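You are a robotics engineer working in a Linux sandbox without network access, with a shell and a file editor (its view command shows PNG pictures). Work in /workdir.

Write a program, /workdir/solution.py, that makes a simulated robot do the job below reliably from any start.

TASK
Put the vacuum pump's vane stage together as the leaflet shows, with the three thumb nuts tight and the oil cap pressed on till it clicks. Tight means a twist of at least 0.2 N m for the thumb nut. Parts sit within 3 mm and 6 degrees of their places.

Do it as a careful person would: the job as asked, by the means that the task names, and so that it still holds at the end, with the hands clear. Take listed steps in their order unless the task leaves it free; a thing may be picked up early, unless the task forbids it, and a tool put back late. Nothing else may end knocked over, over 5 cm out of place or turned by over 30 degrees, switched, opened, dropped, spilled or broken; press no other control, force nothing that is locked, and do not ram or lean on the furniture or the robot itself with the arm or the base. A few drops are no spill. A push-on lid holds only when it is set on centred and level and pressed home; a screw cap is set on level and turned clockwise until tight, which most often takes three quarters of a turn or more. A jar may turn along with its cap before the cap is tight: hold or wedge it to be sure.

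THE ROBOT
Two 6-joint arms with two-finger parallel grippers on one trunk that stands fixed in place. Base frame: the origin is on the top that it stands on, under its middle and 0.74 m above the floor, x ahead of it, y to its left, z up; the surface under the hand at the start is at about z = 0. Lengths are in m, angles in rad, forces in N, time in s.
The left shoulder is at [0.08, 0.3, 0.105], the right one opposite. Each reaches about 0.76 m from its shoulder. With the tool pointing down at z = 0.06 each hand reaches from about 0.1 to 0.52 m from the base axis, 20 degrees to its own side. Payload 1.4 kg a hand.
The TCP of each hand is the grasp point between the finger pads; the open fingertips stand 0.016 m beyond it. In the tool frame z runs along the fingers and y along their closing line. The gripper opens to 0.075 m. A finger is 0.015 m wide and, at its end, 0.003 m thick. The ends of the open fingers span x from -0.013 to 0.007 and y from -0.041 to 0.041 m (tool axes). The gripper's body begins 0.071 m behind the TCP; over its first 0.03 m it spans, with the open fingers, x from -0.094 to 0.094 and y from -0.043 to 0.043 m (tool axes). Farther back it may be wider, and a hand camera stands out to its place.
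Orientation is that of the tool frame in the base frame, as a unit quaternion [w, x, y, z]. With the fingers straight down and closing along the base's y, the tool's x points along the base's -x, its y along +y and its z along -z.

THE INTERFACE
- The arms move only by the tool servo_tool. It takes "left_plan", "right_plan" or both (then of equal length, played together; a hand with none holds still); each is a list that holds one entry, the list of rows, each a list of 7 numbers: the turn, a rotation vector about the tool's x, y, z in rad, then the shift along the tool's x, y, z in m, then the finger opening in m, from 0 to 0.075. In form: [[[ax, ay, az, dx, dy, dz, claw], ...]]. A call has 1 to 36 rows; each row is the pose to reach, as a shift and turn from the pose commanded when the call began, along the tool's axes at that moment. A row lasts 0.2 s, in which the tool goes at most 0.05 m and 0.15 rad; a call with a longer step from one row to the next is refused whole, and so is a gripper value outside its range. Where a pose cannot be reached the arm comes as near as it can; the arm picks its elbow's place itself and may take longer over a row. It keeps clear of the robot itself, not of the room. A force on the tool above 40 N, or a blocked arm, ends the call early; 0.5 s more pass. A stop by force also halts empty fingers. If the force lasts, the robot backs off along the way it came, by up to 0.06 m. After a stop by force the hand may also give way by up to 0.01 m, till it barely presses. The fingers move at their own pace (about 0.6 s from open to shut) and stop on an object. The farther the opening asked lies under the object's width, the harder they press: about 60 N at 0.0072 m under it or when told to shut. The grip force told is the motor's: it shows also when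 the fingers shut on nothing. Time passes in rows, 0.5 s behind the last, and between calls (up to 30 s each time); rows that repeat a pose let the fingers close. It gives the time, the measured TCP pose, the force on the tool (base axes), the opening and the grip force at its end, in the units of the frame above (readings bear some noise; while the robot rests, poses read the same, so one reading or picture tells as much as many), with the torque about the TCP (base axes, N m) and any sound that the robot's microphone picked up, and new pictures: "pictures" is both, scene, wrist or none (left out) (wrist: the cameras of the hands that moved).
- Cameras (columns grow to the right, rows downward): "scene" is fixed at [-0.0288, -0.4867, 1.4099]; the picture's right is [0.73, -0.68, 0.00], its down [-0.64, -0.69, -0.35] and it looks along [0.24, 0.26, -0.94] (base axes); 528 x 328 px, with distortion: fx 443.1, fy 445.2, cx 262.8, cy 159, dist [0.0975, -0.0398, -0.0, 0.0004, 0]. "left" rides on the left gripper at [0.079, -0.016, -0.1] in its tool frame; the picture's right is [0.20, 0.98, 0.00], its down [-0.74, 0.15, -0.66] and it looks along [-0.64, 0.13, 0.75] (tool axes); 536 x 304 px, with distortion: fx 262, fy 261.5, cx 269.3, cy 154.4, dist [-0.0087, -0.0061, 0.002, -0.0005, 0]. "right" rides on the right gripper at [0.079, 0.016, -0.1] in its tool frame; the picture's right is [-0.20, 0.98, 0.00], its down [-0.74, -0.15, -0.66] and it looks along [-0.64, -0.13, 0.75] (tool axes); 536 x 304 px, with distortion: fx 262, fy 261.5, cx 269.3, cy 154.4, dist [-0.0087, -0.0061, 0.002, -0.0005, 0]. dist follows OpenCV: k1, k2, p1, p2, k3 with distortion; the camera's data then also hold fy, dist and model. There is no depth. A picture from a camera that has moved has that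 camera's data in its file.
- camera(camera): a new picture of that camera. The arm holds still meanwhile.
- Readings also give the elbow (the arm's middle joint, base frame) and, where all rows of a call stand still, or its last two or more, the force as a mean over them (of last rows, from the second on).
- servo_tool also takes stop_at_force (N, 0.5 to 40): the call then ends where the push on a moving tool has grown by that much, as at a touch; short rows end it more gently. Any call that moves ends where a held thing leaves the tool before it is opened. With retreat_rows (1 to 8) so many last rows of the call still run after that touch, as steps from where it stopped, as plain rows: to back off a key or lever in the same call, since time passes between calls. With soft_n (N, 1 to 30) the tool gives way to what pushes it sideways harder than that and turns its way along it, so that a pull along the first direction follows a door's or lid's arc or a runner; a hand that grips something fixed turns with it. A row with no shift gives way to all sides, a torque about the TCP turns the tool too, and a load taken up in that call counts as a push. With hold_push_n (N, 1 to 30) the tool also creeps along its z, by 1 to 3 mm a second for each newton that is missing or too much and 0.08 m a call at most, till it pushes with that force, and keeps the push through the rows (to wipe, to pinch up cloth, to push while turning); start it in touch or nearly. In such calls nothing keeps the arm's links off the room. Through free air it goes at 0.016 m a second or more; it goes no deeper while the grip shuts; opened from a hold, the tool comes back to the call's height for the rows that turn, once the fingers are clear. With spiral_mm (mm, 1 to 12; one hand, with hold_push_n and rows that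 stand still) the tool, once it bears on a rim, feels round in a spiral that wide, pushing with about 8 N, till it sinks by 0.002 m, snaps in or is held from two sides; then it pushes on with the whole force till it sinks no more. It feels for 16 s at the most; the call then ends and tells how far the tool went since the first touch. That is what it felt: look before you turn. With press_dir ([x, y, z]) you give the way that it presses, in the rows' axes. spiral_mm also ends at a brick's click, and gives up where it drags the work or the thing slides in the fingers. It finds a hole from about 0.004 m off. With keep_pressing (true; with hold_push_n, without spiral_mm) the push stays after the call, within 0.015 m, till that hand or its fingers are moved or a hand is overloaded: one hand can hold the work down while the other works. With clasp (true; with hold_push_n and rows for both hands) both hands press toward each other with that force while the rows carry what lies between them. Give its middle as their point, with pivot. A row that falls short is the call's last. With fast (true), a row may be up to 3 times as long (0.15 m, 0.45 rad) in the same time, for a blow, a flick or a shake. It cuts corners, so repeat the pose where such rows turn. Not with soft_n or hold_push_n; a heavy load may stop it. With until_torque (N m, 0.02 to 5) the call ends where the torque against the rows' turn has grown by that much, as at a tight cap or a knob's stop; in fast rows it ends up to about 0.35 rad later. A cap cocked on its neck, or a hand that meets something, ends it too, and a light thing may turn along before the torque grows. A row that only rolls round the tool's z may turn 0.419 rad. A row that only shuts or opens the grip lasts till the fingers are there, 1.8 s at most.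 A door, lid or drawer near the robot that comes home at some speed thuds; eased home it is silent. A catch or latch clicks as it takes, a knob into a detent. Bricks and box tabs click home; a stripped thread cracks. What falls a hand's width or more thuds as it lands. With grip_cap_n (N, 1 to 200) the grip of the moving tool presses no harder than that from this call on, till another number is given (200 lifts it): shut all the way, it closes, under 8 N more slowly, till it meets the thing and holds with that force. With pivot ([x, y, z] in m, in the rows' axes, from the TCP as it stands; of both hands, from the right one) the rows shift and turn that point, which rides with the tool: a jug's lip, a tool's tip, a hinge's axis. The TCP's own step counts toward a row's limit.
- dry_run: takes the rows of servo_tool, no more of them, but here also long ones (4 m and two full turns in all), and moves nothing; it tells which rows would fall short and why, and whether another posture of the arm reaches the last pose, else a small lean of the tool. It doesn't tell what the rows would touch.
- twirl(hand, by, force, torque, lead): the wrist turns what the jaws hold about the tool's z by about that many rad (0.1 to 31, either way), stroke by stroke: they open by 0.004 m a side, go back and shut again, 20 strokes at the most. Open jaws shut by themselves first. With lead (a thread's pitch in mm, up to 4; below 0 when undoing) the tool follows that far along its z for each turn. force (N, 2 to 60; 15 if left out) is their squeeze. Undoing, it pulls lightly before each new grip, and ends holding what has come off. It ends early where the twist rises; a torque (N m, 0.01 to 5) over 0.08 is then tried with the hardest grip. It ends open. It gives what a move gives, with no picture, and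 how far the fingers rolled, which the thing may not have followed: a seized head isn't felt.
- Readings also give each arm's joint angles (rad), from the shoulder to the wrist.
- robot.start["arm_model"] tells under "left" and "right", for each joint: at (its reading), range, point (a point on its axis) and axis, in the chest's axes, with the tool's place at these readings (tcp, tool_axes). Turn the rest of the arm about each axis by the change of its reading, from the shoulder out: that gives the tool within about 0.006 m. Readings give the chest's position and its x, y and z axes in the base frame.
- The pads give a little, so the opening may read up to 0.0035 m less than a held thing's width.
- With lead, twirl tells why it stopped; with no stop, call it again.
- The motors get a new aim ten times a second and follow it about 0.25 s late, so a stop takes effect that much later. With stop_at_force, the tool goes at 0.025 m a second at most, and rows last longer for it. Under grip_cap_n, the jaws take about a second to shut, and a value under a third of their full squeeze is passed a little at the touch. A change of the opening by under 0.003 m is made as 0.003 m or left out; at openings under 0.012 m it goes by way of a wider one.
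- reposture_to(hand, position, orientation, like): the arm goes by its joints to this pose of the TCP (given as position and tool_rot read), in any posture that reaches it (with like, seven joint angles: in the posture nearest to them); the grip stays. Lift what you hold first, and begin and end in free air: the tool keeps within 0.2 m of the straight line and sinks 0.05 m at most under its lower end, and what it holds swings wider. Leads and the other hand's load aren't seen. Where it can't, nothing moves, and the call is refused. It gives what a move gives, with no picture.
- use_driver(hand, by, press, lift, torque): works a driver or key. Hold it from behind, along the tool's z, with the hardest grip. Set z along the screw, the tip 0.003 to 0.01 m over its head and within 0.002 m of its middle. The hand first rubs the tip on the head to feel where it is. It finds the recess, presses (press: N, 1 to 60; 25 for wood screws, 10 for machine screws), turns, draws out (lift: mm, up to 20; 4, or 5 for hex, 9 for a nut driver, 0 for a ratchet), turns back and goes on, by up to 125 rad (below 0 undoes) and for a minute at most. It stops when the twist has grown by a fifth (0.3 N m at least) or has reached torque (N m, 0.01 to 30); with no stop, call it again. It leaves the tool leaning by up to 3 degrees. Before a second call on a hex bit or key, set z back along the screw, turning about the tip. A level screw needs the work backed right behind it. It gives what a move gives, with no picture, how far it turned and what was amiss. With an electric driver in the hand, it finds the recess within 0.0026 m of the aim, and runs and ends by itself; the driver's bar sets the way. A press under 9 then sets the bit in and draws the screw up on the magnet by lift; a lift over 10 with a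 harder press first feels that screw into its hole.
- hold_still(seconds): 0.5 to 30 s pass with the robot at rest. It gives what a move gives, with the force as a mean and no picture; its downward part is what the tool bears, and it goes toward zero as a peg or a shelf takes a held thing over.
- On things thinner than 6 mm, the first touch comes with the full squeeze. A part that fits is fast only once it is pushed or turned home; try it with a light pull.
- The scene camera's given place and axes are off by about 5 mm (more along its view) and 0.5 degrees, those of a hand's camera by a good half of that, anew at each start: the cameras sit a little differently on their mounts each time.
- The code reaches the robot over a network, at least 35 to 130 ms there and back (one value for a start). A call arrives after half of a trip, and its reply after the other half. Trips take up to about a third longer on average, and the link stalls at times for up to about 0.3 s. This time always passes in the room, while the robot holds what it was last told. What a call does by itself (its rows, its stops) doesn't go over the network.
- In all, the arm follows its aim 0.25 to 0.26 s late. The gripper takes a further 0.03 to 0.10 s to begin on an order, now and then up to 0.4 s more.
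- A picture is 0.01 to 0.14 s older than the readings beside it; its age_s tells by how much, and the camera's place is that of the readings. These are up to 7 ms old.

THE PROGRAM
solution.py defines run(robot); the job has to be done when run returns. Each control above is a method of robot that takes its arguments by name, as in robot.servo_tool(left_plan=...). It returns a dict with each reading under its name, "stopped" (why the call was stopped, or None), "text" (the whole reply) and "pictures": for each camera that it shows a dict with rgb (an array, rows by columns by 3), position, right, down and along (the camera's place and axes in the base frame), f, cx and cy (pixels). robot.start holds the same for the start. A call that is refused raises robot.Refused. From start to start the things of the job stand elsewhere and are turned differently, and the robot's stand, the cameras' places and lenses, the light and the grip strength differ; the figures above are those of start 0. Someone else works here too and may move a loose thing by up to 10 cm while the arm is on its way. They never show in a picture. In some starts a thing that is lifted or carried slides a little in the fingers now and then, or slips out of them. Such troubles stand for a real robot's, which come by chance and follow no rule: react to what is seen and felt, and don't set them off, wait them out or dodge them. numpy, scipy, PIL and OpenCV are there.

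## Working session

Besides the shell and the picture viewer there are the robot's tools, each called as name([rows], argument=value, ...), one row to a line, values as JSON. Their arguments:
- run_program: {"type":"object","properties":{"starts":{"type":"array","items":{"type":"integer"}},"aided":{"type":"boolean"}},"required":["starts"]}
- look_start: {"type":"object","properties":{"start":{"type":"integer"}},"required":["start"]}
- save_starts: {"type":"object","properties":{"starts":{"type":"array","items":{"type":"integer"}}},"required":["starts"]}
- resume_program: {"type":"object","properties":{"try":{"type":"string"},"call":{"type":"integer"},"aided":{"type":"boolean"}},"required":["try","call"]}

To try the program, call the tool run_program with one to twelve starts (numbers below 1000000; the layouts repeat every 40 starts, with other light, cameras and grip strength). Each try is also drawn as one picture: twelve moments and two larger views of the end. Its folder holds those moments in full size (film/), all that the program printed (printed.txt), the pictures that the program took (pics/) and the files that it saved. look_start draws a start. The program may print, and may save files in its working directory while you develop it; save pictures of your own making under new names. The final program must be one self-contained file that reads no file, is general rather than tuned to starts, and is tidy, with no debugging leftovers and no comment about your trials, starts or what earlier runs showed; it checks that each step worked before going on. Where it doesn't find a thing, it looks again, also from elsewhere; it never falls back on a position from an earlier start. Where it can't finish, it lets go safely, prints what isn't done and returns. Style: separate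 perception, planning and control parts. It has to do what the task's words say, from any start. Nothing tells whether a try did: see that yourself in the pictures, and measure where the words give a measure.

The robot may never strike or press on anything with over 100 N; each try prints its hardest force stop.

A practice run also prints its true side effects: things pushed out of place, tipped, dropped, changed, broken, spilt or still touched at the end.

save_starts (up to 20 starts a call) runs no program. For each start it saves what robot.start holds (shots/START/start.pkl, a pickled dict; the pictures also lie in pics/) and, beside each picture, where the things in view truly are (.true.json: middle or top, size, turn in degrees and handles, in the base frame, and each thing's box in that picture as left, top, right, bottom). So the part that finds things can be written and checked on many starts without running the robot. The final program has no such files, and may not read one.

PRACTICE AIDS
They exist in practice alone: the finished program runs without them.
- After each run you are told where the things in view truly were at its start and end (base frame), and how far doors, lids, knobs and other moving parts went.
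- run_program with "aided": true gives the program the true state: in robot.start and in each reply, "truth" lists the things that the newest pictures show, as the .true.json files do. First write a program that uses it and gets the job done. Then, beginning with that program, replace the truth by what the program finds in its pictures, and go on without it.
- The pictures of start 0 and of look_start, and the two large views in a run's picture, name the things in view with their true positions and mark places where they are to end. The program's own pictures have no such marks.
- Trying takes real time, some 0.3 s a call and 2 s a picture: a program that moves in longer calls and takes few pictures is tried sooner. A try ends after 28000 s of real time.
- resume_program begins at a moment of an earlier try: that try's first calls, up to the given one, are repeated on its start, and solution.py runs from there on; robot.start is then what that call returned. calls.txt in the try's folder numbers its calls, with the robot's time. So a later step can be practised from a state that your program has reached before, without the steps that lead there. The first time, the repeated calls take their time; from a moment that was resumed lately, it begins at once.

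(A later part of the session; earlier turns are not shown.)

run_program(starts=[721,724,727,730,733,736,739,742,745,748,751,754])

```text
start 721: the program ran to its end; ended at 1381 s after 544 calls; force stops 0; side effects: none; picture: runs/064_start721/film.png
truly, at the start (base frame, m): dowel pin middle [0.38, 0.132, 0.021], turned -90.0 degrees; slotted rotor middle [0.568, -0.001, 0.014], turned -143.0 degrees; stator ring middle [0.266, 0.148, 0.014], turned -156.0 degrees; vane middle [0.23, -0.421, 0.018], turned 0.0 degrees; vane middle [0.23, -0.459, 0.018], turned 0.0 degrees; vane middle [0.23, -0.497, 0.018], turned 0.0 degrees; end cover middle [0.342, -0.426, 0.016], turned 174.0 degrees; thumb nut middle [0.192, -0.133, 0.011], turned -104.0 degrees; thumb nut middle [0.36, -0.008, 0.011], turned 19.0 degrees; oil cap middle [0.297, -0.055, 0.008], turned 24.0 degrees; oil can middle [0.66, 0.3, 0.093], turned -75.0 degrees
truly, at the end (base frame, m): dowel pin middle [0.323, -0.241, 0.057], turned -31.0 degrees; dowel pin middle [0.323, -0.159, 0.057], turned -101.0 degrees; slotted rotor middle [0.297, -0.2, 0.066], turned 180.0 degrees; stator ring middle [0.309, -0.2, 0.066], turned -90.0 degrees; vane middle [0.297, -0.219, 0.066], turned 90.0 degrees; vane middle [0.279, -0.2, 0.066], turned 0.0 degrees; vane middle [0.316, -0.2, 0.066], turned 0.0 degrees; vane middle [0.297, -0.182, 0.066], turned 91.0 degrees; end cover middle [0.296, -0.208, 0.095], turned 150.0 degrees; thumb nut middle [0.277, -0.241, 0.099], turned 156.0 degrees; thumb nut middle [0.347, -0.2, 0.099], turned 24.0 degrees; thumb nut middle [0.277, -0.159, 0.099], turned -157.0 degrees; oil cap middle [0.3, -0.199, 0.11], turned -36.0 degrees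; leaflet middle [0.58, -0.357, 0.133], turned -101.0 degrees
The vane stage is together, the nuts are tight and the cap is on.

start 724: the program ran to its end; ended at 1385 s after 570 calls; force stops 0; side effects: none; picture: runs/064_start724/film.png
truly, at the start (base frame, m): slotted rotor middle [0.276, 0.612, 0.014], turned -15.0 degrees; stator ring middle [0.103, 0.479, 0.014], turned 43.0 degrees; end cover middle [0.369, -0.067, 0.016], turned 143.0 degrees; thumb nut middle [0.315, 0.458, 0.011], turned -125.0 degrees; thumb nut middle [0.354, 0.037, 0.011], turned 70.0 degrees; thumb nut middle [0.22, -0.077, 0.011], turned 10.0 degrees; oil cap middle [0.441, 0.332, 0.008], turned -73.0 degrees; parts bin middle [0.62, -0.28, 0.063], turned -92.0 degrees; leaflet middle [0.612, 0.07, 0.133], turned -96.0 degrees
truly, at the end (base frame, m): dowel pin middle [0.323, 0.341, 0.057], turned -104.0 degrees; stator ring middle [0.309, 0.3, 0.066], turned -90.0 degrees; end cover middle [0.295, 0.292, 0.096], turned 150.0 degrees; thumb nut middle [0.277, 0.259, 0.099], turned -111.0 degrees; thumb nut middle [0.277, 0.341, 0.099], turned 66.0 degrees; thumb nut middle [0.347, 0.3, 0.099], turned -12.0 degrees; oil cap middle [0.3, 0.301, 0.11], turned 163.0 degrees
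The vane stage is together, the nuts are tight and the cap is on.

start 727: the program ran to its end; ended at 1398 s after 570 calls; force stops 0; side effects: none; picture: runs/064_start727/film.png
truly, at the start (base frame, m): dowel pin middle [0.38, 0.182, 0.021], turned -90.0 degrees; dowel pin middle [0.38, 0.138, 0.021], turned -90.0 degrees; slotted rotor middle [0.189, 0.078, 0.014], turned -80.0 degrees; stator ring middle [0.598, -0.001, 0.014], turned 173.0 degrees; vane middle [0.23, -0.333, 0.018], turned 0.0 degrees; vane middle [0.23, -0.371, 0.018], turned 0.0 degrees; vane middle [0.23, -0.409, 0.018], turned 0.0 degrees; vane middle [0.23, -0.447, 0.018], turned 0.0 degrees; end cover middle [0.345, -0.562, 0.016], turned 143.0 degrees; thumb nut middle [0.32, -0.338, 0.011], turned -162.0 degrees; thumb nut middle [0.179, -0.254, 0.011], turned -148.0 degrees; oil cap middle [0.273, 0.016, 0.008], turned -86.0 degrees; leaflet middle [0.639, -0.397, 0.133], turned -96.0 degrees; oil can middle [0.66, 0.35, 0.093], turned -75.0 degrees
truly, at the end (base frame, m): dowel pin middle [0.323, -0.109, 0.057], turned -1.0 degrees; stator ring middle [0.309, -0.15, 0.066], turned -90.0 degrees; end cover middle [0.295, -0.158, 0.095], turned 150.0 degrees; thumb nut middle [0.347, -0.15, 0.099], turned -100.0 degrees; thumb nut middle [0.277, -0.191, 0.099], turned 9.0 degrees; thumb nut middle [0.277, -0.109, 0.099], turned -156.0 degrees; leaflet middle [0.639, -0.397, 0.133], turned -96.0 degrees
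dowel pin: it does not go in
The vane stage is together, the nuts are tight and the cap is on.

start 730: the program ran to its end; ended at 1728 s after 847 calls; force stops 0; side effects: none; picture: runs/064_start730/film.png
truly, at the start (base frame, m): dowel pin middle [0.38, 0.332, 0.021], turned -90.0 degrees; dowel pin middle [0.38, 0.288, 0.021], turned -90.0 degrees; stator ring middle [0.132, -0.109, 0.014], turned -56.0 degrees; vane middle [0.23, -0.297, 0.018], turned 0.0 degrees; end cover middle [0.357, -0.324, 0.016], turned 172.0 degrees; thumb nut middle [0.446, 0.012, 0.011], turned 88.0 degrees; thumb nut middle [0.176, 0.039, 0.011], turned -175.0 degrees; thumb nut middle [0.441, -0.066, 0.011], turned -95.0 degrees; oil cap middle [0.372, 0.178, 0.008], turned 14.0 degrees; leaflet middle [0.615, -0.166, 0.133], turned -95.0 degrees; oil can middle [0.66, 0.5, 0.093], turned -75.0 degrees; parts bin middle [0.62, -0.58, 0.063], turned -92.0 degrees
truly, at the end (base frame, m): dowel pin middle [0.323, 0.041, 0.057], turned 12.0 degrees; stator ring middle [0.309, 0.0, 0.066], turned -90.0 degrees; end cover middle [0.31, 0.0, 0.095], turned -90.0 degrees; thumb nut middle [0.277, -0.041, 0.099], turned -86.0 degrees; thumb nut middle [0.347, 0.0, 0.099], turned 117.0 degrees; thumb nut middle [0.277, 0.041, 0.099], turned -180.0 degrees; oil cap middle [0.3, 0.001, 0.11], turned -18.0 degrees
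end cover: it slipped out of the fingers
thumb nut: it is not where it seemed to be
The vane stage is together, the nuts are tight and the cap is on.

start 733: the program ran to its end; ended at 1489 s after 642 calls; force stops 0; side effects: none; picture: runs/064_start733/film.png
truly, at the start (base frame, m): dowel pin middle [0.38, 0.232, 0.021], turned -90.0 degrees; dowel pin middle [0.38, 0.188, 0.021], turned -90.0 degrees; slotted rotor middle [0.512, 0.162, 0.014], turned 57.0 degrees; stator ring middle [0.206, 0.092, 0.014], turned 128.0 degrees; end cover middle [0.403, -0.422, 0.016], turned 123.0 degrees; thumb nut middle [0.185, -0.112, 0.011], turned 36.0 degrees; thumb nut middle [0.404, -0.177, 0.011], turned 119.0 degrees; thumb nut middle [0.318, -0.301, 0.011], turned 126.0 degrees; oil cap middle [0.403, 0.107, 0.008], turned 106.0 degrees; leaflet middle [0.633, -0.299, 0.133], turned -93.0 degrees; oil can middle [0.66, 0.4, 0.093], turned -75.0 degrees
truly, at the end (base frame, m): dowel pin middle [0.323, -0.141, 0.057], turned -62.0 degrees; dowel pin middle [0.323, -0.059, 0.057], turned -1.0 degrees; slotted rotor middle [0.297, -0.1, 0.066], turned 0.0 degrees; stator ring middle [0.309, -0.1, 0.066], turned -90.0 degrees; vane middle [0.279, -0.1, 0.066], turned 2.0 degrees; vane middle [0.297, -0.118, 0.066], turned -90.0 degrees; vane middle [0.298, -0.081, 0.066], turned 90.0 degrees; vane middle [0.316, -0.1, 0.066], turned 0.0 degrees; end cover middle [0.296, -0.108, 0.096], turned 150.0 degrees; thumb nut middle [0.347, -0.1, 0.099], turned -158.0 degrees; thumb nut middle [0.277, -0.141, 0.099], turned 90.0 degrees; thumb nut middle [0.277, -0.059, 0.099], turned 50.0 degrees; oil cap middle [0.3, -0.099, 0.11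], turned 31.0 degrees
The vane stage is together, the nuts are tight and the cap is on.

start 736: the program ran to its end; ended at 1523 s after 627 calls; force stops 0; side effects: none; picture: runs/064_start736/film.png
truly, at the start (base frame, m): dowel pin middle [0.38, 0.232, 0.021], turned -90.0 degrees; dowel pin middle [0.38, 0.188, 0.021], turned -90.0 degrees; slotted rotor middle [0.205, 0.102, 0.014], turned -97.0 degrees; stator ring middle [0.536, 0.094, 0.014], turned 25.0 degrees; end cover middle [0.333, -0.392, 0.016], turned 130.0 degrees; thumb nut middle [0.415, -0.262, 0.011], turned -23.0 degrees; thumb nut middle [0.188, -0.182, 0.011], turned -101.0 degrees; thumb nut middle [0.185, -0.015, 0.011], turned -85.0 degrees; oil cap middle [0.099, 0.155, 0.008], turned -140.0 degrees; leaflet middle [0.552, -0.33, 0.133], turned -92.0 degrees; oil can middle [0.66, 0.4, 0.093], turned -75.0 degrees
truly, at the end (base frame, m): dowel pin middle [0.323, -0.059, 0.057], turned -60.0 degrees; stator ring middle [0.309, -0.1, 0.066], turned -90.0 degrees; end cover middle [0.295, -0.091, 0.096], turned 30.0 degrees; thumb nut middle [0.277, -0.059, 0.099], turned -143.0 degrees; thumb nut middle [0.277, -0.141, 0.099], turned 99.0 degrees; thumb nut middle [0.347, -0.1, 0.099], turned 82.0 degrees; oil cap middle [0.3, -0.099, 0.11], turned 103.0 degrees; leaflet middle [0.552, -0.33, 0.133], turned -92.0 degrees
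The vane stage is together, the nuts are tight and the cap is on.

start 739: the program ran to its end; ended at 1362 s after 542 calls; force stops 0; side effects: none; picture: runs/064_start739/film.png
truly, at the start (base frame, m): dowel pin middle [0.38, 0.432, 0.021], turned -90.0 degrees; dowel pin middle [0.38, 0.388, 0.021], turned -90.0 degrees; slotted rotor middle [0.523, 0.337, 0.014], turned 87.0 degrees; stator ring middle [0.107, 0.128, 0.014], turned 80.0 degrees; vane middle [0.23, -0.197, 0.018], turned 0.0 degrees; end cover middle [0.33, -0.325, 0.016], turned 118.0 degrees; thumb nut middle [0.415, 0.02, 0.011], turned -22.0 degrees; thumb nut middle [0.283, -0.085, 0.011], turned -111.0 degrees; thumb nut middle [0.402, 0.223, 0.011], turned 142.0 degrees; oil cap middle [0.322, -0.033, 0.008], turned 163.0 degrees; leaflet middle [0.569, -0.132, 0.133], turned -95.0 degrees; parts bin middle [0.62, -0.48, 0.063], turned -92.0 degrees; oil can middle [0.66, 0.6, 0.093], turned -75.0 degrees
truly, at the end (base frame, m): dowel pin middle [0.323, 0.141, 0.057], turned -46.0 degrees; stator ring middle [0.309, 0.1, 0.066], turned -90.0 degrees; end cover middle [0.296, 0.092, 0.095], turned 150.0 degrees; thumb nut middle [0.277, 0.141, 0.099], turned 28.0 degrees; thumb nut middle [0.347, 0.1, 0.099], turned -92.0 degrees; thumb nut middle [0.277, 0.059, 0.099], turned -6.0 degrees; oil cap middle [0.3, 0.101, 0.11], turned 161.0 degrees
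The vane stage is together, the nuts are tight and the cap is on.

start 742: the program ran to its end; ended at 1347 s after 561 calls; force stops 0; side effects: none; picture: runs/064_start742/film.png
truly, at the start (base frame, m): dowel pin middle [0.38, 0.232, 0.021], turned -90.0 degrees; dowel pin middle [0.38, 0.188, 0.021], turned -90.0 degrees; slotted rotor middle [0.207, 0.233, 0.014], turned -16.0 degrees; stator ring middle [0.12, -0.104, 0.014], turned 91.0 degrees; end cover middle [0.324, -0.554, 0.016], turned 61.0 degrees; thumb nut middle [0.432, -0.263, 0.011], turned 28.0 degrees; thumb nut middle [0.295, -0.374, 0.011], turned 78.0 degrees; thumb nut middle [0.382, -0.232, 0.011], turned 62.0 degrees; oil cap middle [0.463, -0.08, 0.008], turned 63.0 degrees; leaflet middle [0.617, -0.349, 0.133], turned -90.0 degrees; oil can middle [0.66, 0.4, 0.093], turned -75.0 degrees
truly, at the end (base frame, m): dowel pin middle [0.323, -0.059, 0.057], turned -46.0 degrees; dowel pin middle [0.323, -0.141, 0.057], turned -18.0 degrees; stator ring middle [0.309, -0.1, 0.066], turned -90.0 degrees; end cover middle [0.31, -0.099, 0.095], turned -90.0 degrees; thumb nut middle [0.277, -0.059, 0.099], turned 98.0 degrees; thumb nut middle [0.347, -0.1, 0.099], turned 26.0 degrees; thumb nut middle [0.277, -0.141, 0.099], turned -39.0 degrees; oil cap middle [0.3, -0.099, 0.11], turned -72.0 degrees; leaflet middle [0.617, -0.349, 0.133], turned -90.0 degrees
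The vane stage is together, the nuts are tight and the cap is on.

start 745: the program ran to its end; ended at 1781 s after 738 calls; force stops 0; side effects: none; picture: runs/064_start745/film.png
truly, at the start (base frame, m): dowel pin middle [0.38, 0.332, 0.021], turned -90.0 degrees; dowel pin middle [0.38, 0.288, 0.021], turned -90.0 degrees; slotted rotor middle [0.143, 0.173, 0.014], turned 34.0 degrees; stator ring middle [0.558, 0.154, 0.014], turned -6.0 degrees; vane middle [0.23, -0.183, 0.018], turned 0.0 degrees; vane middle [0.23, -0.221, 0.018], turned 0.0 degrees; vane middle [0.23, -0.259, 0.018], turned 0.0 degrees; vane middle [0.23, -0.297, 0.018], turned 0.0 degrees; end cover middle [0.179, -0.424, 0.016], turned 135.0 degrees; thumb nut middle [0.298, -0.162, 0.011], turned 45.0 degrees; thumb nut middle [0.419, -0.03, 0.011], turned -144.0 degrees; thumb nut middle [0.407, -0.207, 0.011], turned 100.0 degrees; oil cap middle [0.309, 0.145, 0.008], turned -30.0 degrees; leaflet middle [0.623, -0.184, 0.133], turned -83.0 degrees; oil can middle [0.66, 0.5, 0.093], turned -75.0 degrees; parts bin middle [0.62, -0.58, 0.063], turned -92.0 degrees
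truly, at the end (base frame, m): dowel pin middle [0.323, 0.041, 0.057], turned 180.0 degrees; stator ring middle [0.309, 0.0, 0.066], turned -90.0 degrees; end cover middle [0.296, 0.009, 0.095], turned 30.0 degrees; thumb nut middle [0.347, 0.0, 0.099], turned -131.0 degrees; thumb nut middle [0.277, -0.041, 0.099], turned 80.0 degrees; thumb nut middle [0.277, 0.041, 0.099], turned 87.0 degrees; oil cap middle [0.3, 0.0, 0.11], turned -122.0 degrees
rotor: it is not where it seemed to be
stator ring: it slipped out of the fingers
The vane stage is together, the nuts are tight and the cap is on.

start 748: the program ran to its end; ended at 1519 s after 610 calls; force stops 0; side effects: none; picture: runs/064_start748/film.png
truly, at the start (base frame, m): dowel pin middle [0.38, 0.332, 0.021], turned -90.0 degrees; dowel pin middle [0.38, 0.288, 0.021], turned -90.0 degrees; slotted rotor middle [0.512, 0.276, 0.014], turned -34.0 degrees; stator ring middle [0.18, -0.099, 0.014], turned 29.0 degrees; vane middle [0.23, -0.183, 0.018], turned 0.0 degrees; vane middle [0.23, -0.221, 0.018], turned 0.0 degrees; vane middle [0.23, -0.259, 0.018], turned 0.0 degrees; vane middle [0.23, -0.297, 0.018], turned 0.0 degrees; end cover middle [0.358, -0.38, 0.016], turned 97.0 degrees; thumb nut middle [0.325, -0.13, 0.011], turned -157.0 degrees; thumb nut middle [0.448, -0.102, 0.011], turned 15.0 degrees; leaflet middle [0.615, -0.206, 0.133], turned -97.0 degrees; oil can middle [0.66, 0.5, 0.093], turned -75.0 degrees; parts bin middle [0.62, -0.58, 0.063], turned -92.0 degrees
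truly, at the end (base frame, m): dowel pin middle [0.323, 0.041, 0.057], turned 164.0 degrees; stator ring middle [0.309, 0.0, 0.066], turned -90.0 degrees; end cover middle [0.295, -0.008, 0.095], turned 150.0 degrees; thumb nut middle [0.277, 0.041, 0.099], turned 100.0 degrees; thumb nut middle [0.347, 0.0, 0.099], turned 152.0 degrees; thumb nut middle [0.277, -0.041, 0.099], turned -65.0 degrees; oil cap middle [0.3, 0.001, 0.11], turned 147.0 degrees
end cover: it slipped out of the fingers
The vane stage is together, the nuts are tight and the cap is on.

start 751: the program ran to its end; ended at 1577 s after 680 calls; force stops 0; side effects: none; picture: runs/064_start751/film.png
truly, at the start (base frame, m): dowel pin middle [0.38, 0.332, 0.021], turned -90.0 degrees; dowel pin middle [0.38, 0.288, 0.021], turned -90.0 degrees; slotted rotor middle [0.503, 0.083, 0.014], turned -21.0 degrees; stator ring middle [0.202, 0.247, 0.014], turned 98.0 degrees; vane middle [0.23, -0.183, 0.018], turned 0.0 degrees; vane middle [0.23, -0.221, 0.018], turned 0.0 degrees; vane middle [0.23, -0.259, 0.018], turned 0.0 degrees; vane middle [0.23, -0.297, 0.018], turned 0.0 degrees; end cover middle [0.239, -0.397, 0.016], turned -62.0 degrees; thumb nut middle [0.079, -0.065, 0.011], turned -99.0 degrees; thumb nut middle [0.285, 0.147, 0.011], turned 69.0 degrees; thumb nut middle [0.195, -0.049, 0.011], turned -39.0 degrees; oil cap middle [0.116, 0.02, 0.008], turned 13.0 degrees; leaflet middle [0.621, -0.185, 0.133], turned -93.0 degrees; oil can middle [0.66, 0.5, 0.093], turned -75.0 degrees; parts bin middle [0.62, -0.58, 0.063], turned -92.0 degrees
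truly, at the end (base frame, m): dowel pin middle [0.323, 0.041, 0.057], turned 15.0 degrees; stator ring middle [0.309, 0.0, 0.066], turned -90.0 degrees; end cover middle [0.31, 0.001, 0.095], turned -90.0 degrees; thumb nut middle [0.277, -0.041, 0.099], turned -62.0 degrees; thumb nut middle [0.277, 0.041, 0.099], turned 142.0 degrees; thumb nut middle [0.347, 0.0, 0.099], turned 177.0 degrees; oil cap middle [0.3, 0.001, 0.11], turned 142.0 degrees
The vane stage is together, the nuts are tight and the cap is on.

start 754: the program ran to its end; ended at 1423 s after 567 calls; force stops 1, the hardest at 42 N; side effects: none; picture: runs/064_start754/film.png
truly, at the start (base frame, m): slotted rotor middle [0.103, -0.163, 0.014], turned -80.0 degrees; stator ring middle [0.341, -0.096, 0.014], turned 63.0 degrees; vane middle [0.23, -0.483, 0.018], turned 0.0 degrees; vane middle [0.23, -0.521, 0.018], turned 0.0 degrees; vane middle [0.23, -0.559, 0.018], turned 0.0 degrees; vane middle [0.23, -0.597, 0.018], turned 0.0 degrees; end cover middle [0.343, -0.498, 0.016], turned 132.0 degrees; thumb nut middle [0.064, -0.478, 0.011], turned -69.0 degrees; thumb nut middle [0.147, -0.28, 0.011], turned 28.0 degrees; oil cap middle [0.433, -0.252, 0.008], turned 34.0 degrees; leaflet middle [0.583, -0.426, 0.133], turned -84.0 degrees; oil can middle [0.66, 0.2, 0.093], turned -75.0 degrees
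truly, at the end (base frame, m): stator ring middle [0.309, -0.3, 0.066], turned -90.0 degrees; end cover middle [0.31, -0.299, 0.095], turned -90.0 degrees; thumb nut middle [0.277, -0.259, 0.099], turned 95.0 degrees; thumb nut middle [0.347, -0.3, 0.099], turned -51.0 degrees; thumb nut middle [0.277, -0.341, 0.099], turned -133.0 degrees; oil cap middle [0.3, -0.299, 0.11], turned -11.0 degrees; leaflet middle [0.583, -0.426, 0.133], turned -84.0 degrees
end cover: it slipped out of the fingers
thumb nut: the fingers do not get to it
thumb nut: the fingers do not get to it
thumb nut: it slipped out of the fingers
The vane stage is together, the nuts are tight and the cap is on.
```

```bash
cd /workdir && cp solution.py tmp/solution_064.py && cp -r src src_bak16 && python dev/ends.py 064 && cat dev/ends.py && ls runs/064_start727 runs/064_start727/film && cat runs/064_start727/printed.txt
```

```text
import glob,cv2,numpy as np,os,sys
ims=[]
for d in sorted(glob.glob(f'/workdir/runs/{int(sys.argv[1]):03d}_start*'),key=lambda d:int(d.split('start')[-1])):
    fs=sorted((f for f in glob.glob(d+'/pics/*.png') if 'scene' not in f),key=lambda f:int(os.path.basename(f).split('_')[0]))
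    im=cv2.imread(fs[-1])[0:250,90:460].copy(); cv2.putText(im,d.split('start')[-1],(5,240),0,0.8,(0,0,255),2); ims.append(im)
while len(ims)%4: ims.append(ims[0]*0)
cv2.imwrite('/workdir/tmp/a.png',np.vstack([np.hstack(ims[i:i+4]) for i in range(0,len(ims),4)]))
runs/064_start727:
calls.txt
film
film.png
pics
printed.txt
solution.py

runs/064_start727/film:
00_0s.png
01_47s.png
02_84s.png
03_159s.png
04_221s.png
05_326s.png
06_453s.png
07_632s.png
08_830s.png
09_1023s.png
10_1208s.png
11_1398s.png
dowel pin: it does not go in
The vane stage is together, the nuts are tight and the cap is on.
```

View /workdir/tmp/a.png

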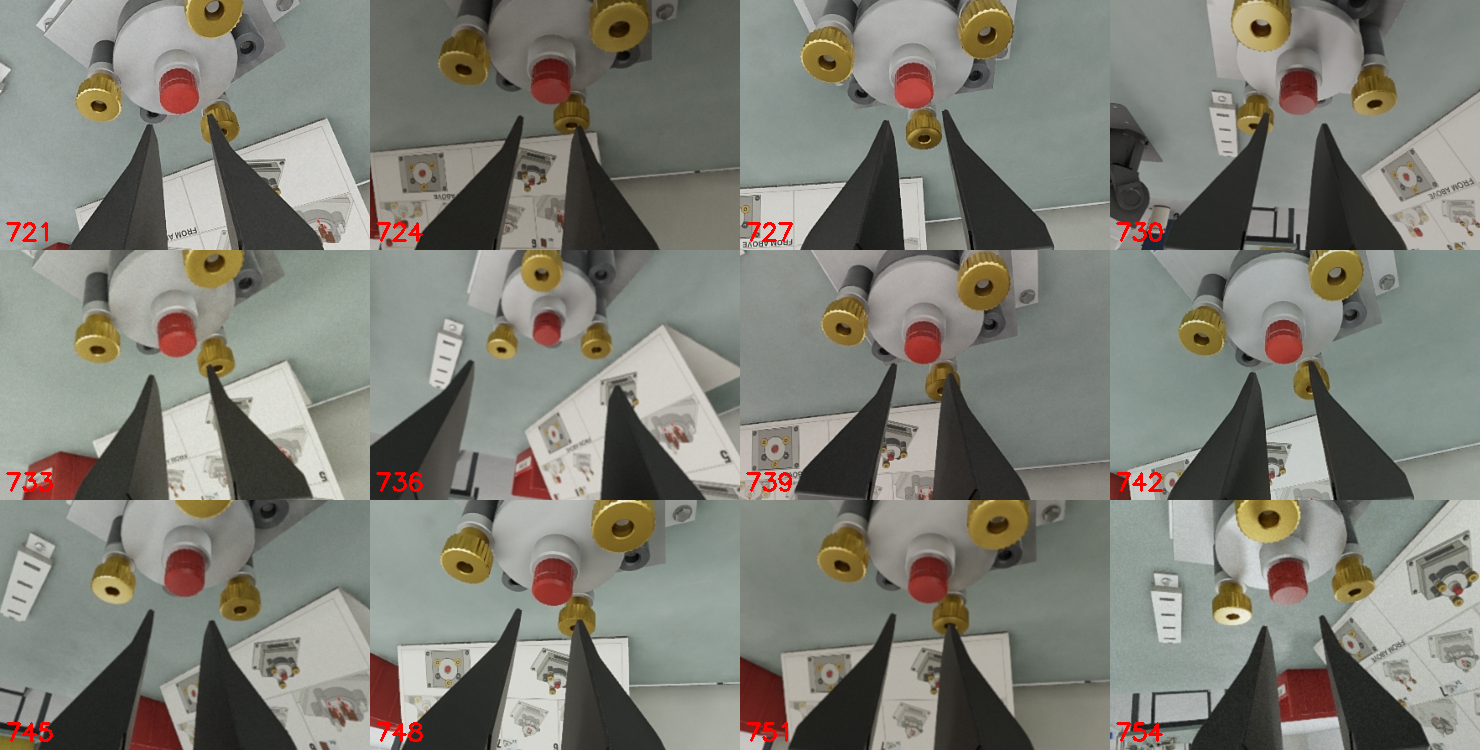

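View /workdir/runs/064_start727/film.png

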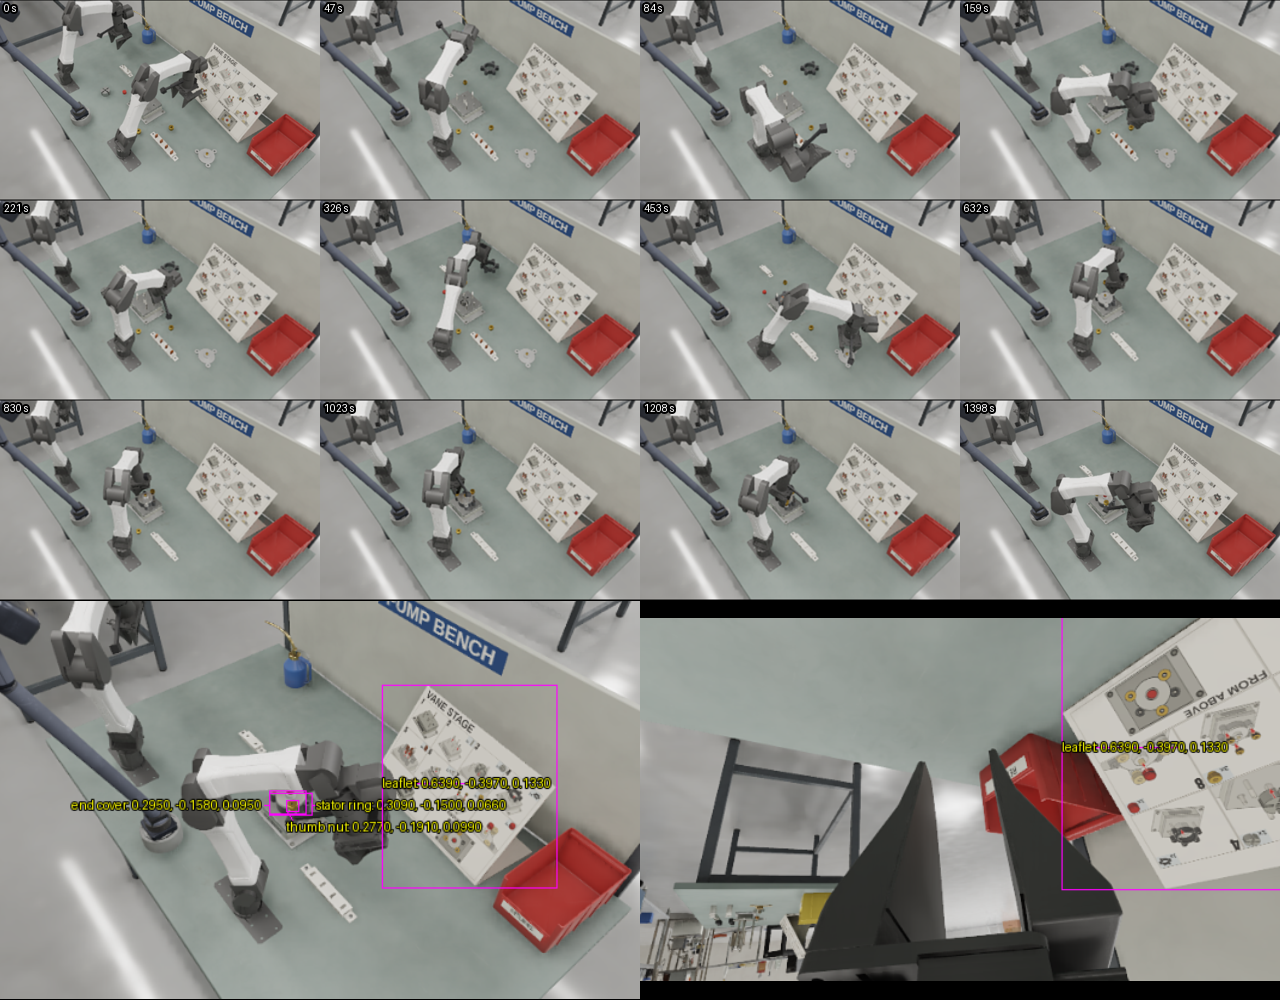

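```bash
cd /workdir && grep -n -i -E "stop|force" runs/064_start754/calls.txt | grep -v stop_at_force | head; head -3 runs/064_start754/calls.txt | cut -c1-300; for d in runs/064_start*; do echo $d $(grep -c twirl $d/calls.txt) $(grep -c -i click $d/calls.txt); done
```

```text
1 1.1 s hold_still
2 2.2 s hold_still
3 3.0 s reposture_to
runs/064_start721 0 0
runs/064_start724 0 0
runs/064_start727 0 0
runs/064_start730 0 0
runs/064_start733 0 0
runs/064_start736 0 0
runs/064_start739 0 0
runs/064_start742 0 0
runs/064_start745 0 0
runs/064_start748 0 0
runs/064_start751 0 0
runs/064_start754 0 0
```

```bash
cd /workdir && sed -n 1985,2493p solution.py
```

```text
        """Stays put, perhaps to move the fingers or to take a picture."""
        return self.send([self.lag.aim(self.hand.q)] * rows, look, opening, **options)


# ======================================================================================
# The job
# ======================================================================================

PARTS = {PIN: 2, ROTOR: 1, RING: 1, VANE: 4, COVER: 1, NUT: 3, CAP: 1}
ON_THE_TABLE = {PUMP: 1, LEAFLET: 1, RING: 1, COVER: 1, VANE_RACK: 1, PIN_RACK: 1, ROTOR: 1, NUT: 3, CAP: 1}
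PUSH_FIT = 27.0  # N, enough for the tightest dowel or cap
TIGHT = 0.2  # N m, the least twist of a nut
THREAD = 6.8 * 2 * np.pi  # the most that a nut turns before it is down
HOME = 0.002  # how far from its place a part may seem to be
CLOSE_LOOK = 0.2  # the distance from which the camera inspects a small thing


class Job:
    def __init__(self, robot, seed=0):
        self.world = World()
        self.planner = Planner(self.world, seed)
        self.lookout = Lookout(self.world, self.planner)
        self.arms = {name: Arm(robot, self.world, hand) for name, hand in self.world.hands.items()}
        self.to_do = dict(PARTS)

    # ---- the steps of the leaflet

    def seats(self):
        """The seats in their order. The first two nuts come up again, to be tried once the third is down."""
        def at(x, y, z):
            return shift(x * MM, y * MM, z * MM)
        pump, = self.world.all(PUMP)
        for x, y in DOWELS:
            yield Seat(PIN, pump, at(x, y, -12), mouth=12, push=PUSH_FIT)
        yield Seat(ROTOR, pump, at(*SHAFT, 0), mouth=24.5)
        yield Seat(RING, pump, at(0, 0, 0), mouth=STUD_MM, release=14)
        for quarter in spin(Z, np.arange(4) * np.pi / 2):
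            yield Seat(VANE, self.world.all(ROTOR)[0], quarter @ at(18.5, 0, 0), mouth=STAGE_MM, release=15)
        yield Seat(COVER, pump, at(0, 0, STAGE_MM), mouth=STUD_MM - STAGE_MM)
        nuts = [Seat(NUT, pump, at(x, y, STAGE_MM + COVER_MM), mouth=14.5, release=7.5) for x, y in STUDS]
        yield from nuts + nuts[:2]
        yield Seat(CAP, self.world.all(COVER)[0], at(0, 0, 23.2), mouth=8, push=PUSH_FIT)

    def assemble(self):
        self.persist("table", self.survey)
        for seat in self.seats():
            self.complete(seat)

    def complete(self, seat):
        def step():
            if not seat.done and not self.is_filled(seat):
                self.fill(seat)
            if seat.kind is NUT:
                self.screw_down(seat)
        self.persist(seat.kind.name, step, seat)
        self.to_do[seat.kind] -= not seat.done
        seat.done = True

    def persist(self, name, step, seat=None):
        """Repeats a step till it has worked, and backs off after each failure."""
        for attempt in range(16):
            try:
                if attempt:
                    self.back_off(seat)
                return step()
            except Trouble as trouble:
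                print(f"{name}: {trouble}")
        raise Impasse(f"{name}: giving up")

    def is_filled(self, seat):
        """Whether a part that an earlier attempt has left in the seat, or that has turned up there, is home
        after all."""
        self.search(PARTS)
        for thing in self.loose(seat):
            if thing.fitted or norm(seat.offset(thing)[3:]) < 0.012:
                seat.thing, thing.fitted, thing.seen = thing, True, None
                try:
                    self.check(self.arm_near(thing.middle()), seat)
                    return True
                except Trouble:
                    if thing not in self.world.things:
                        raise
        return False

    def fill(self, seat):
        """Brings a part home in its seat, by way of free places on the table if one grip won't do."""
        for _ in range(4):
            self.search(PARTS)
            if seat.kind is CAP and self.world.lost_near is not None:
                self.tell_ends(*self.world.all(CAP))
            if self.planner.grips(self.loose(seat), seat):
                break
            self.rearrange(self.planner.random.choice(self.loose(seat)), seat)
        arm = self.pick(seat)
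        self.present(arm, seat)
        seat.thing = arm.hand.held
        with contextlib.suppress(Slip):  # so near to the seat, it may well have fallen in
            self.insert(arm, seat)
        self.release(arm, seat)
        self.check(arm, seat)

    def rearrange(self, thing, seat):
        """Puts a thing where, or so that, it is easier to take to its seat."""
        self.confirm(self.arm_near(thing.middle()), thing)
        try:
            spare = self.planner.spare_seat(thing, seat)
        except Trouble:
            arm = self.fish_out(thing)
            spare = self.planner.spare_seat(thing, seat)
        else:
            spare.thing = thing
            arm = self.pick(spare)
        self.set_down(arm, spare)
        if not thing.seen:
            self.confirm(arm, thing)

    def back_off(self, seat):
        """Gets the hands clear of the work, and puts down what they hold."""
        for arm in self.arms.values():
            if not is_parked(arm.hand):
                if arm.hand.held is None and arm.is_gripping():
                    arm.open_by(0.007)
                self.get_clear(arm)
                if arm.hand.held is not None:
                    self.set_down(arm, self.planner.spare_seat(arm.hand.held, seat))

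    def finish(self):
        """Lets go, and takes both hands away."""
        for arm in self.arms.values():
            with contextlib.suppress(Trouble):
                if arm.hand.held is not None:
                    self.back_off(None)
                if not is_parked(arm.hand):
                    self.travel(arm, PARKED)

    def report(self):
        undone = ", ".join(f"{count} x {kind.name}" for kind, count in self.to_do.items() if count)
        print(f"Not done: {undone}." if undone else "The vane stage is together, the nuts are tight and the cap is on.")

    # ---- getting about

    def get_clear(self, arm):
        """Lifts the hand out of the work: straight up as far as the wrist can, then by shoulder and elbow alone."""
        for _ in range(2):
            try:
                arm.rise(APPROACH, learn=False)
            except Trouble:
                arm.follow([arm.hand.q, self.planner.raised(arm.hand, arm.hand.q, APPROACH)], learn=False)

    def travel(self, arm, goal, opening=None, look=False):
        if opening is not None and not self.planner.may_open(arm.hand, opening):
            self.get_clear(arm)
        path = self.planner.route(arm.hand, goal, max(arm.hand.gap, opening or 0))
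        if opening is not None:
            arm.opening = opening
        arm.follow(path, look=look)

    def use(self, hand):
        """The arm of a hand, once the other arm is out of its way."""
        for arm in self.arms.values():
            if arm.hand is not hand and not is_parked(arm.hand):
                self.travel(arm, PARKED)
        return self.arms[hand.name]

    def arm_near(self, point):
        """The arm that is handiest for a close look at a point."""
        def bother(hand):
            no_view = self.planner.viewpoint(hand, point, CLOSE_LOOK + 0.01) is None
            return norm(point - hand.chain.base) + 0.1 * is_parked(hand) + no_view
        return self.use(min(self.world.hands.values(), key=bother))

    def close_in(self, arm, target, tolerance):
        """Brings the tool to a target, checking by sight. The target is a function, as each picture may shift it."""
        misses, setbacks = [], 0
        while True:
            misses.append(norm((target() - arm.hand.pose())[:3, 3]))
            setbacks += len(misses) > 1 and misses[-1] > 0.8 * min(misses[:-1])
            if misses[-1] < tolerance or setbacks == 3:
                break
            arm.nudge(target(), target()[:3, 3], spread(1.5, 1.5, 1, 1), look=True)
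        if misses[-1] > tolerance + 0.0025:
            raise Trouble("the fingers do not get to it")

    # ---- finding things

    def survey(self):
        for arm in self.arms.values():
            arm.follow(between([arm.hand.q, self.planner.raised(arm.hand, arm.hand.q, 0.1), PARKED]), look=True)
        self.search(ON_THE_TABLE)

    def search(self, wanted):
        """Looks the table over, view by view, till so many things of each kind are known. A soft picture
        or a flat light hides some edges, so less proof will do as time goes on. How a lost thing lies is
        told only by a close look."""
        def missing():
            return [kind for kind, count in wanted.items() if len(self.world.all(kind)) < count]
        unseen, lost_near = {kind: 1.0 for kind in missing()}, self.world.lost_near
        for k, point in enumerate(() if lost_near is None else self.lookout.close_to(lost_near)):
            if missing():
                self.look_around(point, missing(), 1 if k else 4)
        for view in range(48):
            kinds = [kind for kind in missing() if kind is not LEAFLET or view < 8]
            if not kinds:
                return
            likely = self.lookout.expectation(lost_near)
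            hand, posture = self.lookout.next_view(kinds, [likely * unseen[kind] for kind in kinds])
            self.travel(self.use(hand), posture, 0.0, look=True)
            for kind, shown in zip(kinds, self.lookout.coverage(hand, hand.q[None], kinds)):
                unseen[kind] = unseen[kind] * (1 - 0.8 * shown[0])
                self.world.lenience[kind] = kind.lenience * np.interp(view, (3, 9, 24), (0, 0.65, 1))
                while kind in missing() and (thing := self.world.discover(kind)):
                    if lost_near is not None:
                        self.world.things.remove(thing)
                        self.look_around(thing.middle(), [kind], 3)
                        break
        raise Impasse("found no " + ", no ".join(kind.name for kind in kinds))

    def look_around(self, point, kinds, views):
        """Looks at a place from several sides, till a thing of one of the kinds has shown from two."""
        arm, eyes = self.arm_near(point), []
        while len(eyes) < views and self.look_at(arm, point, 0.25, eyes, 0.0):
            eyes.append(arm.hand.camera.pose()[:3, 3])
            for thing in filter(None, map(self.world.discover, kinds)):
                if self.inspect(arm, thing, eyes[-1:]) is None:
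                    self.inspect(arm, thing, [eyes[-1], arm.hand.camera.pose()[:3, 3]])
                if self.world.shows_plainly(thing):
                    return
                self.world.things.remove(thing)

    def look_at(self, arm, point, distance, unlike, opening, axis=Z):
        """Takes a picture of a point from another side than some earlier ones, if the arm can."""
        tool = self.planner.viewpoint(arm.hand, point, distance, unlike, axis)
        if tool is not None:
            self.travel(arm, arm.hand.joints_for(tool), opening, look=True)
        return tool is not None

    def inspect(self, arm, thing, unlike=(), distance=CLOSE_LOOK, axis=Z):
        """Takes a good look at a thing, and tells whether it shows."""
        distance += 0.6 * thing.shape.radius
        shows = self.look_at(arm, thing.middle(), distance, unlike, WIDE_OPEN, axis) and thing.seen
        if shows and thing.kind is RING and thing.parent is None:
            self.world.sort_lugs(thing)
        return shows

    def confirm(self, arm, thing, unlike=(), axis=Z):
        """Takes a good look at a thing if there is room for one, and counts it as lost if it doesn't show."""
        before = self.world.picture
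        if not self.inspect(arm, thing, unlike, axis=axis) and self.world.picture is not before:
            self.world.lose(thing)
            raise Trouble("it is not where it seemed to be")

    def tell_ends(self, cap):
        """Looks at an end of the cap, to know which way round it is."""
        arm, eyes = self.arm_near(cap.middle()), []
        while len(eyes) < 3:
            self.confirm(arm, cap, eyes, cap.pose()[:3, 2])
            if self.world.sort_ends(cap):
                return
            eyes.append(arm.hand.camera.pose()[:3, 3])

    def get_bearings(self, arm, thing, q):
        """Looks at a thing from a safe distance till the hand knows its way to a posture close to it."""
        hand, eyes = arm.hand, []
        while len(eyes) < 3 and hand.doubt(q, thing) > 4.5 * MM:
            self.inspect(arm, thing, eyes, CLOSE_LOOK + (0 if eyes else 0.03))
            eyes.append(hand.camera.pose()[:3, 3])

    # ---- picking up

    def loose(self, seat):
        """The parts that may go to a seat: the one that is meant for it, else all that are in none."""
        if seat.thing in self.world.things:
            return [seat.thing]
        return [thing for thing in self.world.all(seat.kind) if not thing.fitted]

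    def may_go(self, arm, way_down, opening):
        """Whether there is a free route to a way down, and the robot lets the arm go along both."""
        with contextlib.suppress(Trouble):
            return arm.can_follow(np.r_[self.planner.route(arm.hand, way_down[0], opening), way_down], opening)
        return False

    def choose(self, seat):
        """The best way to take a part for the seat."""
        for thing, hand, k in self.planner.grips(self.loose(seat), seat):
            reach, arm = Reach(self.planner, thing, hand, k), self.use(hand)
            if self.may_go(arm, reach.joints((reach.height, reach.height / 2, 0, -0.003)), reach.opening):
                return arm, reach
            thing.bar(hand, k)
        raise Trouble("no grip on it is left to try")

    def reach_for(self, seat):
        """Brings open fingers over a thing for the seat, planning anew if a closer look shifts it."""
        for _ in range(8):
            arm, reach = self.choose(seat)
            hand, thing, planned = arm.hand, reach.thing, reach.joints([0])[0]
            if seat.parent is not None:
                over_seat = hand.joints_for(seat.pose(seat.entry) @ thing.kind.turns @ thing.kind.grips[reach.k])
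                self.get_bearings(arm, seat.parent, over_seat[ease(over_seat).argmax()])
            self.get_bearings(arm, thing, planned)
            if not abs(reach.joints([0]) - planned).max() < 0.04:
                continue
            before = thing.middle()
            self.travel(arm, reach.joints([reach.height])[0], reach.opening, look=True)
            if not thing.seen:
                self.confirm(arm, thing)
            if norm(thing.middle() - before) < 0.008 and reach.room_at([0], reach.opening)[0] > min(reach.room - MM, 0):
                if norm((hand.pose() - reach.pose(reach.height))[:3, 3]) < APPROACH:
                    return arm, reach
                thing.bar(hand, reach.k)
        raise Trouble("the hand does not get over it")

    def pick(self, seat):
        arm, reach = self.reach_for(seat)
        hand, thing = arm.hand, reach.thing
        thing.bar(hand, reach.k)
        thing.misses += 1
        self.close_in(arm, lambda: reach.pose(reach.height), np.clip(reach.room, 2.5 * MM, 8 * MM))
        flat = thing.middle()[2] - thing.shape.lowest(thing.pose()) < 0.005
        self.close_in(arm, lambda: reach.pose(0.004 * flat), 1.6 * MM)
        if flat:  # the fingertips have to go right down beside it
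            arm.rise(thing.shape.lowest(thing.pose()) - apply(hand.pose(), FINGER_TIP)[:, 2].min() - 0.5 * MM,
                     learn=False)
        arm.shut_on(thing.kind.widths[reach.k])
        self.world.grasp(hand, thing, reach.k)
        arm.rise(reach.height, look=True)
        return arm

    def fish_out(self, thing):
        """Lifts a thing that no proper grip gets to, by nipping its top any way that there is room for."""
        for hand, grip in self.planner.rough_grips(thing) if thing.is_small_and_loose() else ():
            arm = self.use(hand)
            way_down = hand.joints_for(shift(thing.middle() + np.outer([APPROACH, APPROACH / 2, 0], Z)) @ grip)
            if self.may_go(arm, way_down, WIDE_OPEN):
                break
        else:
            raise Trouble("there is no way to grip it")
        self.get_bearings(arm, thing, way_down[-1])
        self.travel(arm, hand.joints_for(shift(thing.middle() + APPROACH * Z) @ grip), WIDE_OPEN, look=True)
        for height in (APPROACH / 2, 0):
            with contextlib.suppress(Trouble):  # near enough may do
                self.close_in(arm, lambda: shift(thing.middle() + height * Z) @ grip, 2 * MM + height / 10)
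        arm.rest(0.0, rows=5)
        if not arm.is_gripping():
            raise Trouble("the fingers missed it")
        self.world.nip(hand, thing, thing.shape.middle, spread(5, 10, 3, 2))
        arm.rise(APPROACH, look=True)
        return arm

    # ---- putting in

    def carry(self, arm, seat, height, fine=False, **options):
        """Moves the held thing straight to a height over its seat. Returns how it lies to the seat."""
        thing, goal = arm.hand.held, seat.pose(height)
        if thing.kind.round:
            goal = goal @ spin(Z, yaw_of(inverse(goal) @ thing.pose()))
        if fine:
            turn = min(1.5, 0.035 / thing.shape.radius)
            arm.nudge(goal @ inverse(thing.local), thing.pose()[:3, 3], spread(turn, turn, 0.7, 1.5), look=True)
        else:
            arm.move(goal @ inverse(thing.local), look=True, **options)
        return seat.offset(thing)

    def present(self, arm, seat):
        hand = arm.hand
        turn = self.planner.best_turn(hand, seat)
        if turn is None:
            raise Trouble("its place is out of reach")
        seat.local = seat.local @ turn
        self.travel(arm, hand.joints_for(seat.pose(seat.entry) @ inverse(hand.held.local)), look=True)

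    def line_up(self, arm, seat):
        """Brings the held thing just over the mouth of its seat."""
        offset = seat.offset(arm.hand.held)
        for _ in range(5):
            if offset[5] < seat.mouth + MM:
                arm.rise(seat.mouth + 0.006 - offset[5])
            offset = self.carry(arm, seat, seat.mouth + (0.004 if norm(offset[3:5]) < 0.006 else 0.01), fine=True)
            if norm(offset[3:5]) < 0.8 * MM and abs(offset[2]) * arm.hand.held.shape.radius < 0.6 * MM:
                return

    def insert(self, arm, seat):
        """Lowers the held thing through the mouth of its seat, by sight and then by feel."""
        thing, arm.clicked = arm.hand.held, False
        for _ in range(4):
            self.line_up(arm, seat)
            if thing.seen is False and thing.shape.radius > 0.04:
                raise Trouble("it has shifted in the fingers")
            offset = self.carry(arm, seat, max(seat.mouth - 0.007, seat.release - 0.002), learn=False)
            if offset[5] > seat.mouth - 0.004:
                if angle_between(arm.hand.pose()[:3, 2], -Z) < 36 * DEG:
                    arm.feel_in(8, 0.004)
                else:  # the soft wrist of a slanting hand would wander off in a spiral
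                    arm.press(9)
                offset = seat.offset(thing)
            if norm(offset[3:5]) > 0.008:  # it has slid off to one side
                continue
            if offset[5] < seat.mouth - 0.004:
                break
            self.world.touch(thing, seat.pose(seat.mouth)[2, 3])
        else:
            raise Trouble("it does not go in")
        if offset[5] > seat.release + 0.003:
            offset = self.carry(arm, seat, seat.release, learn=False)
        if seat.push or offset[5] > seat.release + 0.003:
            arm.press(seat.push or 12)
            offset = seat.offset(thing)
        if offset[5] > seat.release + 0.004 and not seat.push:
            raise Trouble("it sticks on the way in")

    def release(self, arm, seat):
        """Lets go, and looks where the thing has come to rest. All but a nut or a push fit slide on down."""
        thing = seat.thing
        rest = np.clip(seat.offset(thing)[5], 0, seat.mouth - 0.004) * (1 if seat.kind is NUT or seat.push else 0.25)
        self.world.release(arm.hand, thing, seat.parent, seat.local @ shift(0, 0, rest),
                           spread(1, 1, 0.6, 1 + seat.release / MM / 3))
        thing.fitted = True
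        arm.open_by(0.007)
        arm.rise(APPROACH, look=True)

    def set_down(self, arm, spare):
        """Leaves the held thing in a free place of the table."""
        thing = arm.hand.held
        self.present(arm, spare)
        self.line_up(arm, spare)
        _, _, yaw, x, y, _ = self.carry(arm, spare, -0.002, learn=False)
        self.world.release(arm.hand, thing, None, shift(x, y, 0) @ spare.pose(),
                           spread(0.05, 3 + abs(yaw) / DEG, 2, 0.2))
        arm.open_by(0.012)
        arm.rise(APPROACH, look=True)

    def check(self, arm, seat):
        """Makes sure that a thing is in its seat, and presses it home if it stands proud."""
        thing, eyes = seat.thing, []
        while not self.shows_in_seat(thing, seat):
            if len(eyes) == 2:
                self.world.lose(thing)
                raise Trouble("it is not in its place")
            self.inspect(arm, thing, eyes)
            eyes.append(arm.hand.camera.pose()[:3, 3])
        offset = seat.offset(thing)
        if norm(offset[3:5]) > 1.5 * HOME or norm(offset[:3]) > 5 * DEG:
            raise Trouble("it sits askew")
        if thing.kind is CAP and not arm.clicked:
            self.tamp(arm, thing, seat)
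            if not arm.clicked:
                raise Trouble("it has not clicked")
        elif thing.kind is not NUT and offset[5] > (HOME / 2 if thing.kind is PIN else HOME):
            if abs(self.tamp(arm, thing, seat)) > HOME + 1.5 * MM:
                raise Trouble("it does not go home")

    def shows_in_seat(self, thing, seat):
        """Whether the newest picture shows it. Of a vane that is home, only a brown patch in the slot shows."""
        if thing.kind is not VANE or thing.seen and seat.offset(thing)[5] > 0.007:
            return thing.seen
        seat.expect(0.0, 0.5)
        return self.world.shows_colour(thing, VANE.crowns)

    def tamp(self, arm, thing, seat):
        """Presses on a thing with the shut fingertips. Returns the height over the seat at which they feel it."""
        hand = arm.hand
        tips = self.planner.fingertips_on(hand, thing)
        self.travel(arm, hand.joints_for(shift(0, 0, APPROACH) @ thing.pose() @ tips), 0.0, look=True)
        self.close_in(arm, lambda: thing.pose() @ shift(0, 0, 0.004) @ tips, 1.5 * MM)
        arm.move(seat.pose() @ tips, learn=False)
        arm.press(seat.push or 10)
        height = (hand.pose() - seat.pose() @ tips)[2, 3]
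        if height > -2 * HOME:  # else they have slid off it
            seat.expect(max(height, 0.0), 1)
        arm.rise(APPROACH, look=True)
        return height

    # ---- the nuts

    def screw_down(self, seat):
        """Turns a nut clockwise, stroke by stroke, till it is down and withstands twice the least twist,
        or till the fingers have slid round it for more than a turn under one and a half times that."""
        nut, slid = seat.thing, 0.0
        hand, grips = self.planner.stroke(nut, seat)
        arm, sweep, free_turn = self.use(hand), len(grips) * NUT_STEP, 0.0 if seat.done else THREAD
        self.get_bearings(arm, seat.parent, hand.joints_for(seat.pose() @ grips[0]))
        self.travel(arm, hand.joints_for(seat.pose(APPROACH) @ grips[0]), NUT_OPENING, look=True)
        for turned in np.arange(0, free_turn + 6 * np.pi, sweep):
            self.close_in(arm, lambda: seat.pose() @ grips[0], 2.5 * MM)
            arm.shut_on(NUT.widths[0])
            path = np.r_[[hand.q], hand.joints_for(seat.pose() @ grips[1:])]
            withstood = arm.wring(path, 2.1 * TIGHT, briskly=turned < free_turn)
            slid += sweep * (withstood > 1.5 * TIGHT)
            arm.rest(NUT_OPENING, rows=3)
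            seat.expect(np.clip(seat.offset(nut)[5], 0, seat.release), 2)
            way_back = path[norm(path - hand.q).argmin():0:-1]
            arm.follow(np.r_[[hand.q], way_back, [hand.joints_for(seat.pose() @ grips[0])]], look=True)
            if seat.offset(nut)[5] < HOME and (withstood >= 2.1 * TIGHT or slid > 3 * np.pi):
                arm.rise(APPROACH)
                return
        raise Trouble("it does not come tight")


def run(robot):
    """Does the job. If not even its first part goes in, the table may have been misread, and it begins afresh."""
    for seed in range(2):
        job = Job(robot, seed)
        try:
            job.assemble()
        except (Impasse, robot.Refused) as reason:
            print(reason)
        job.finish()
        if job.to_do != PARTS:
            break
    job.report()
```

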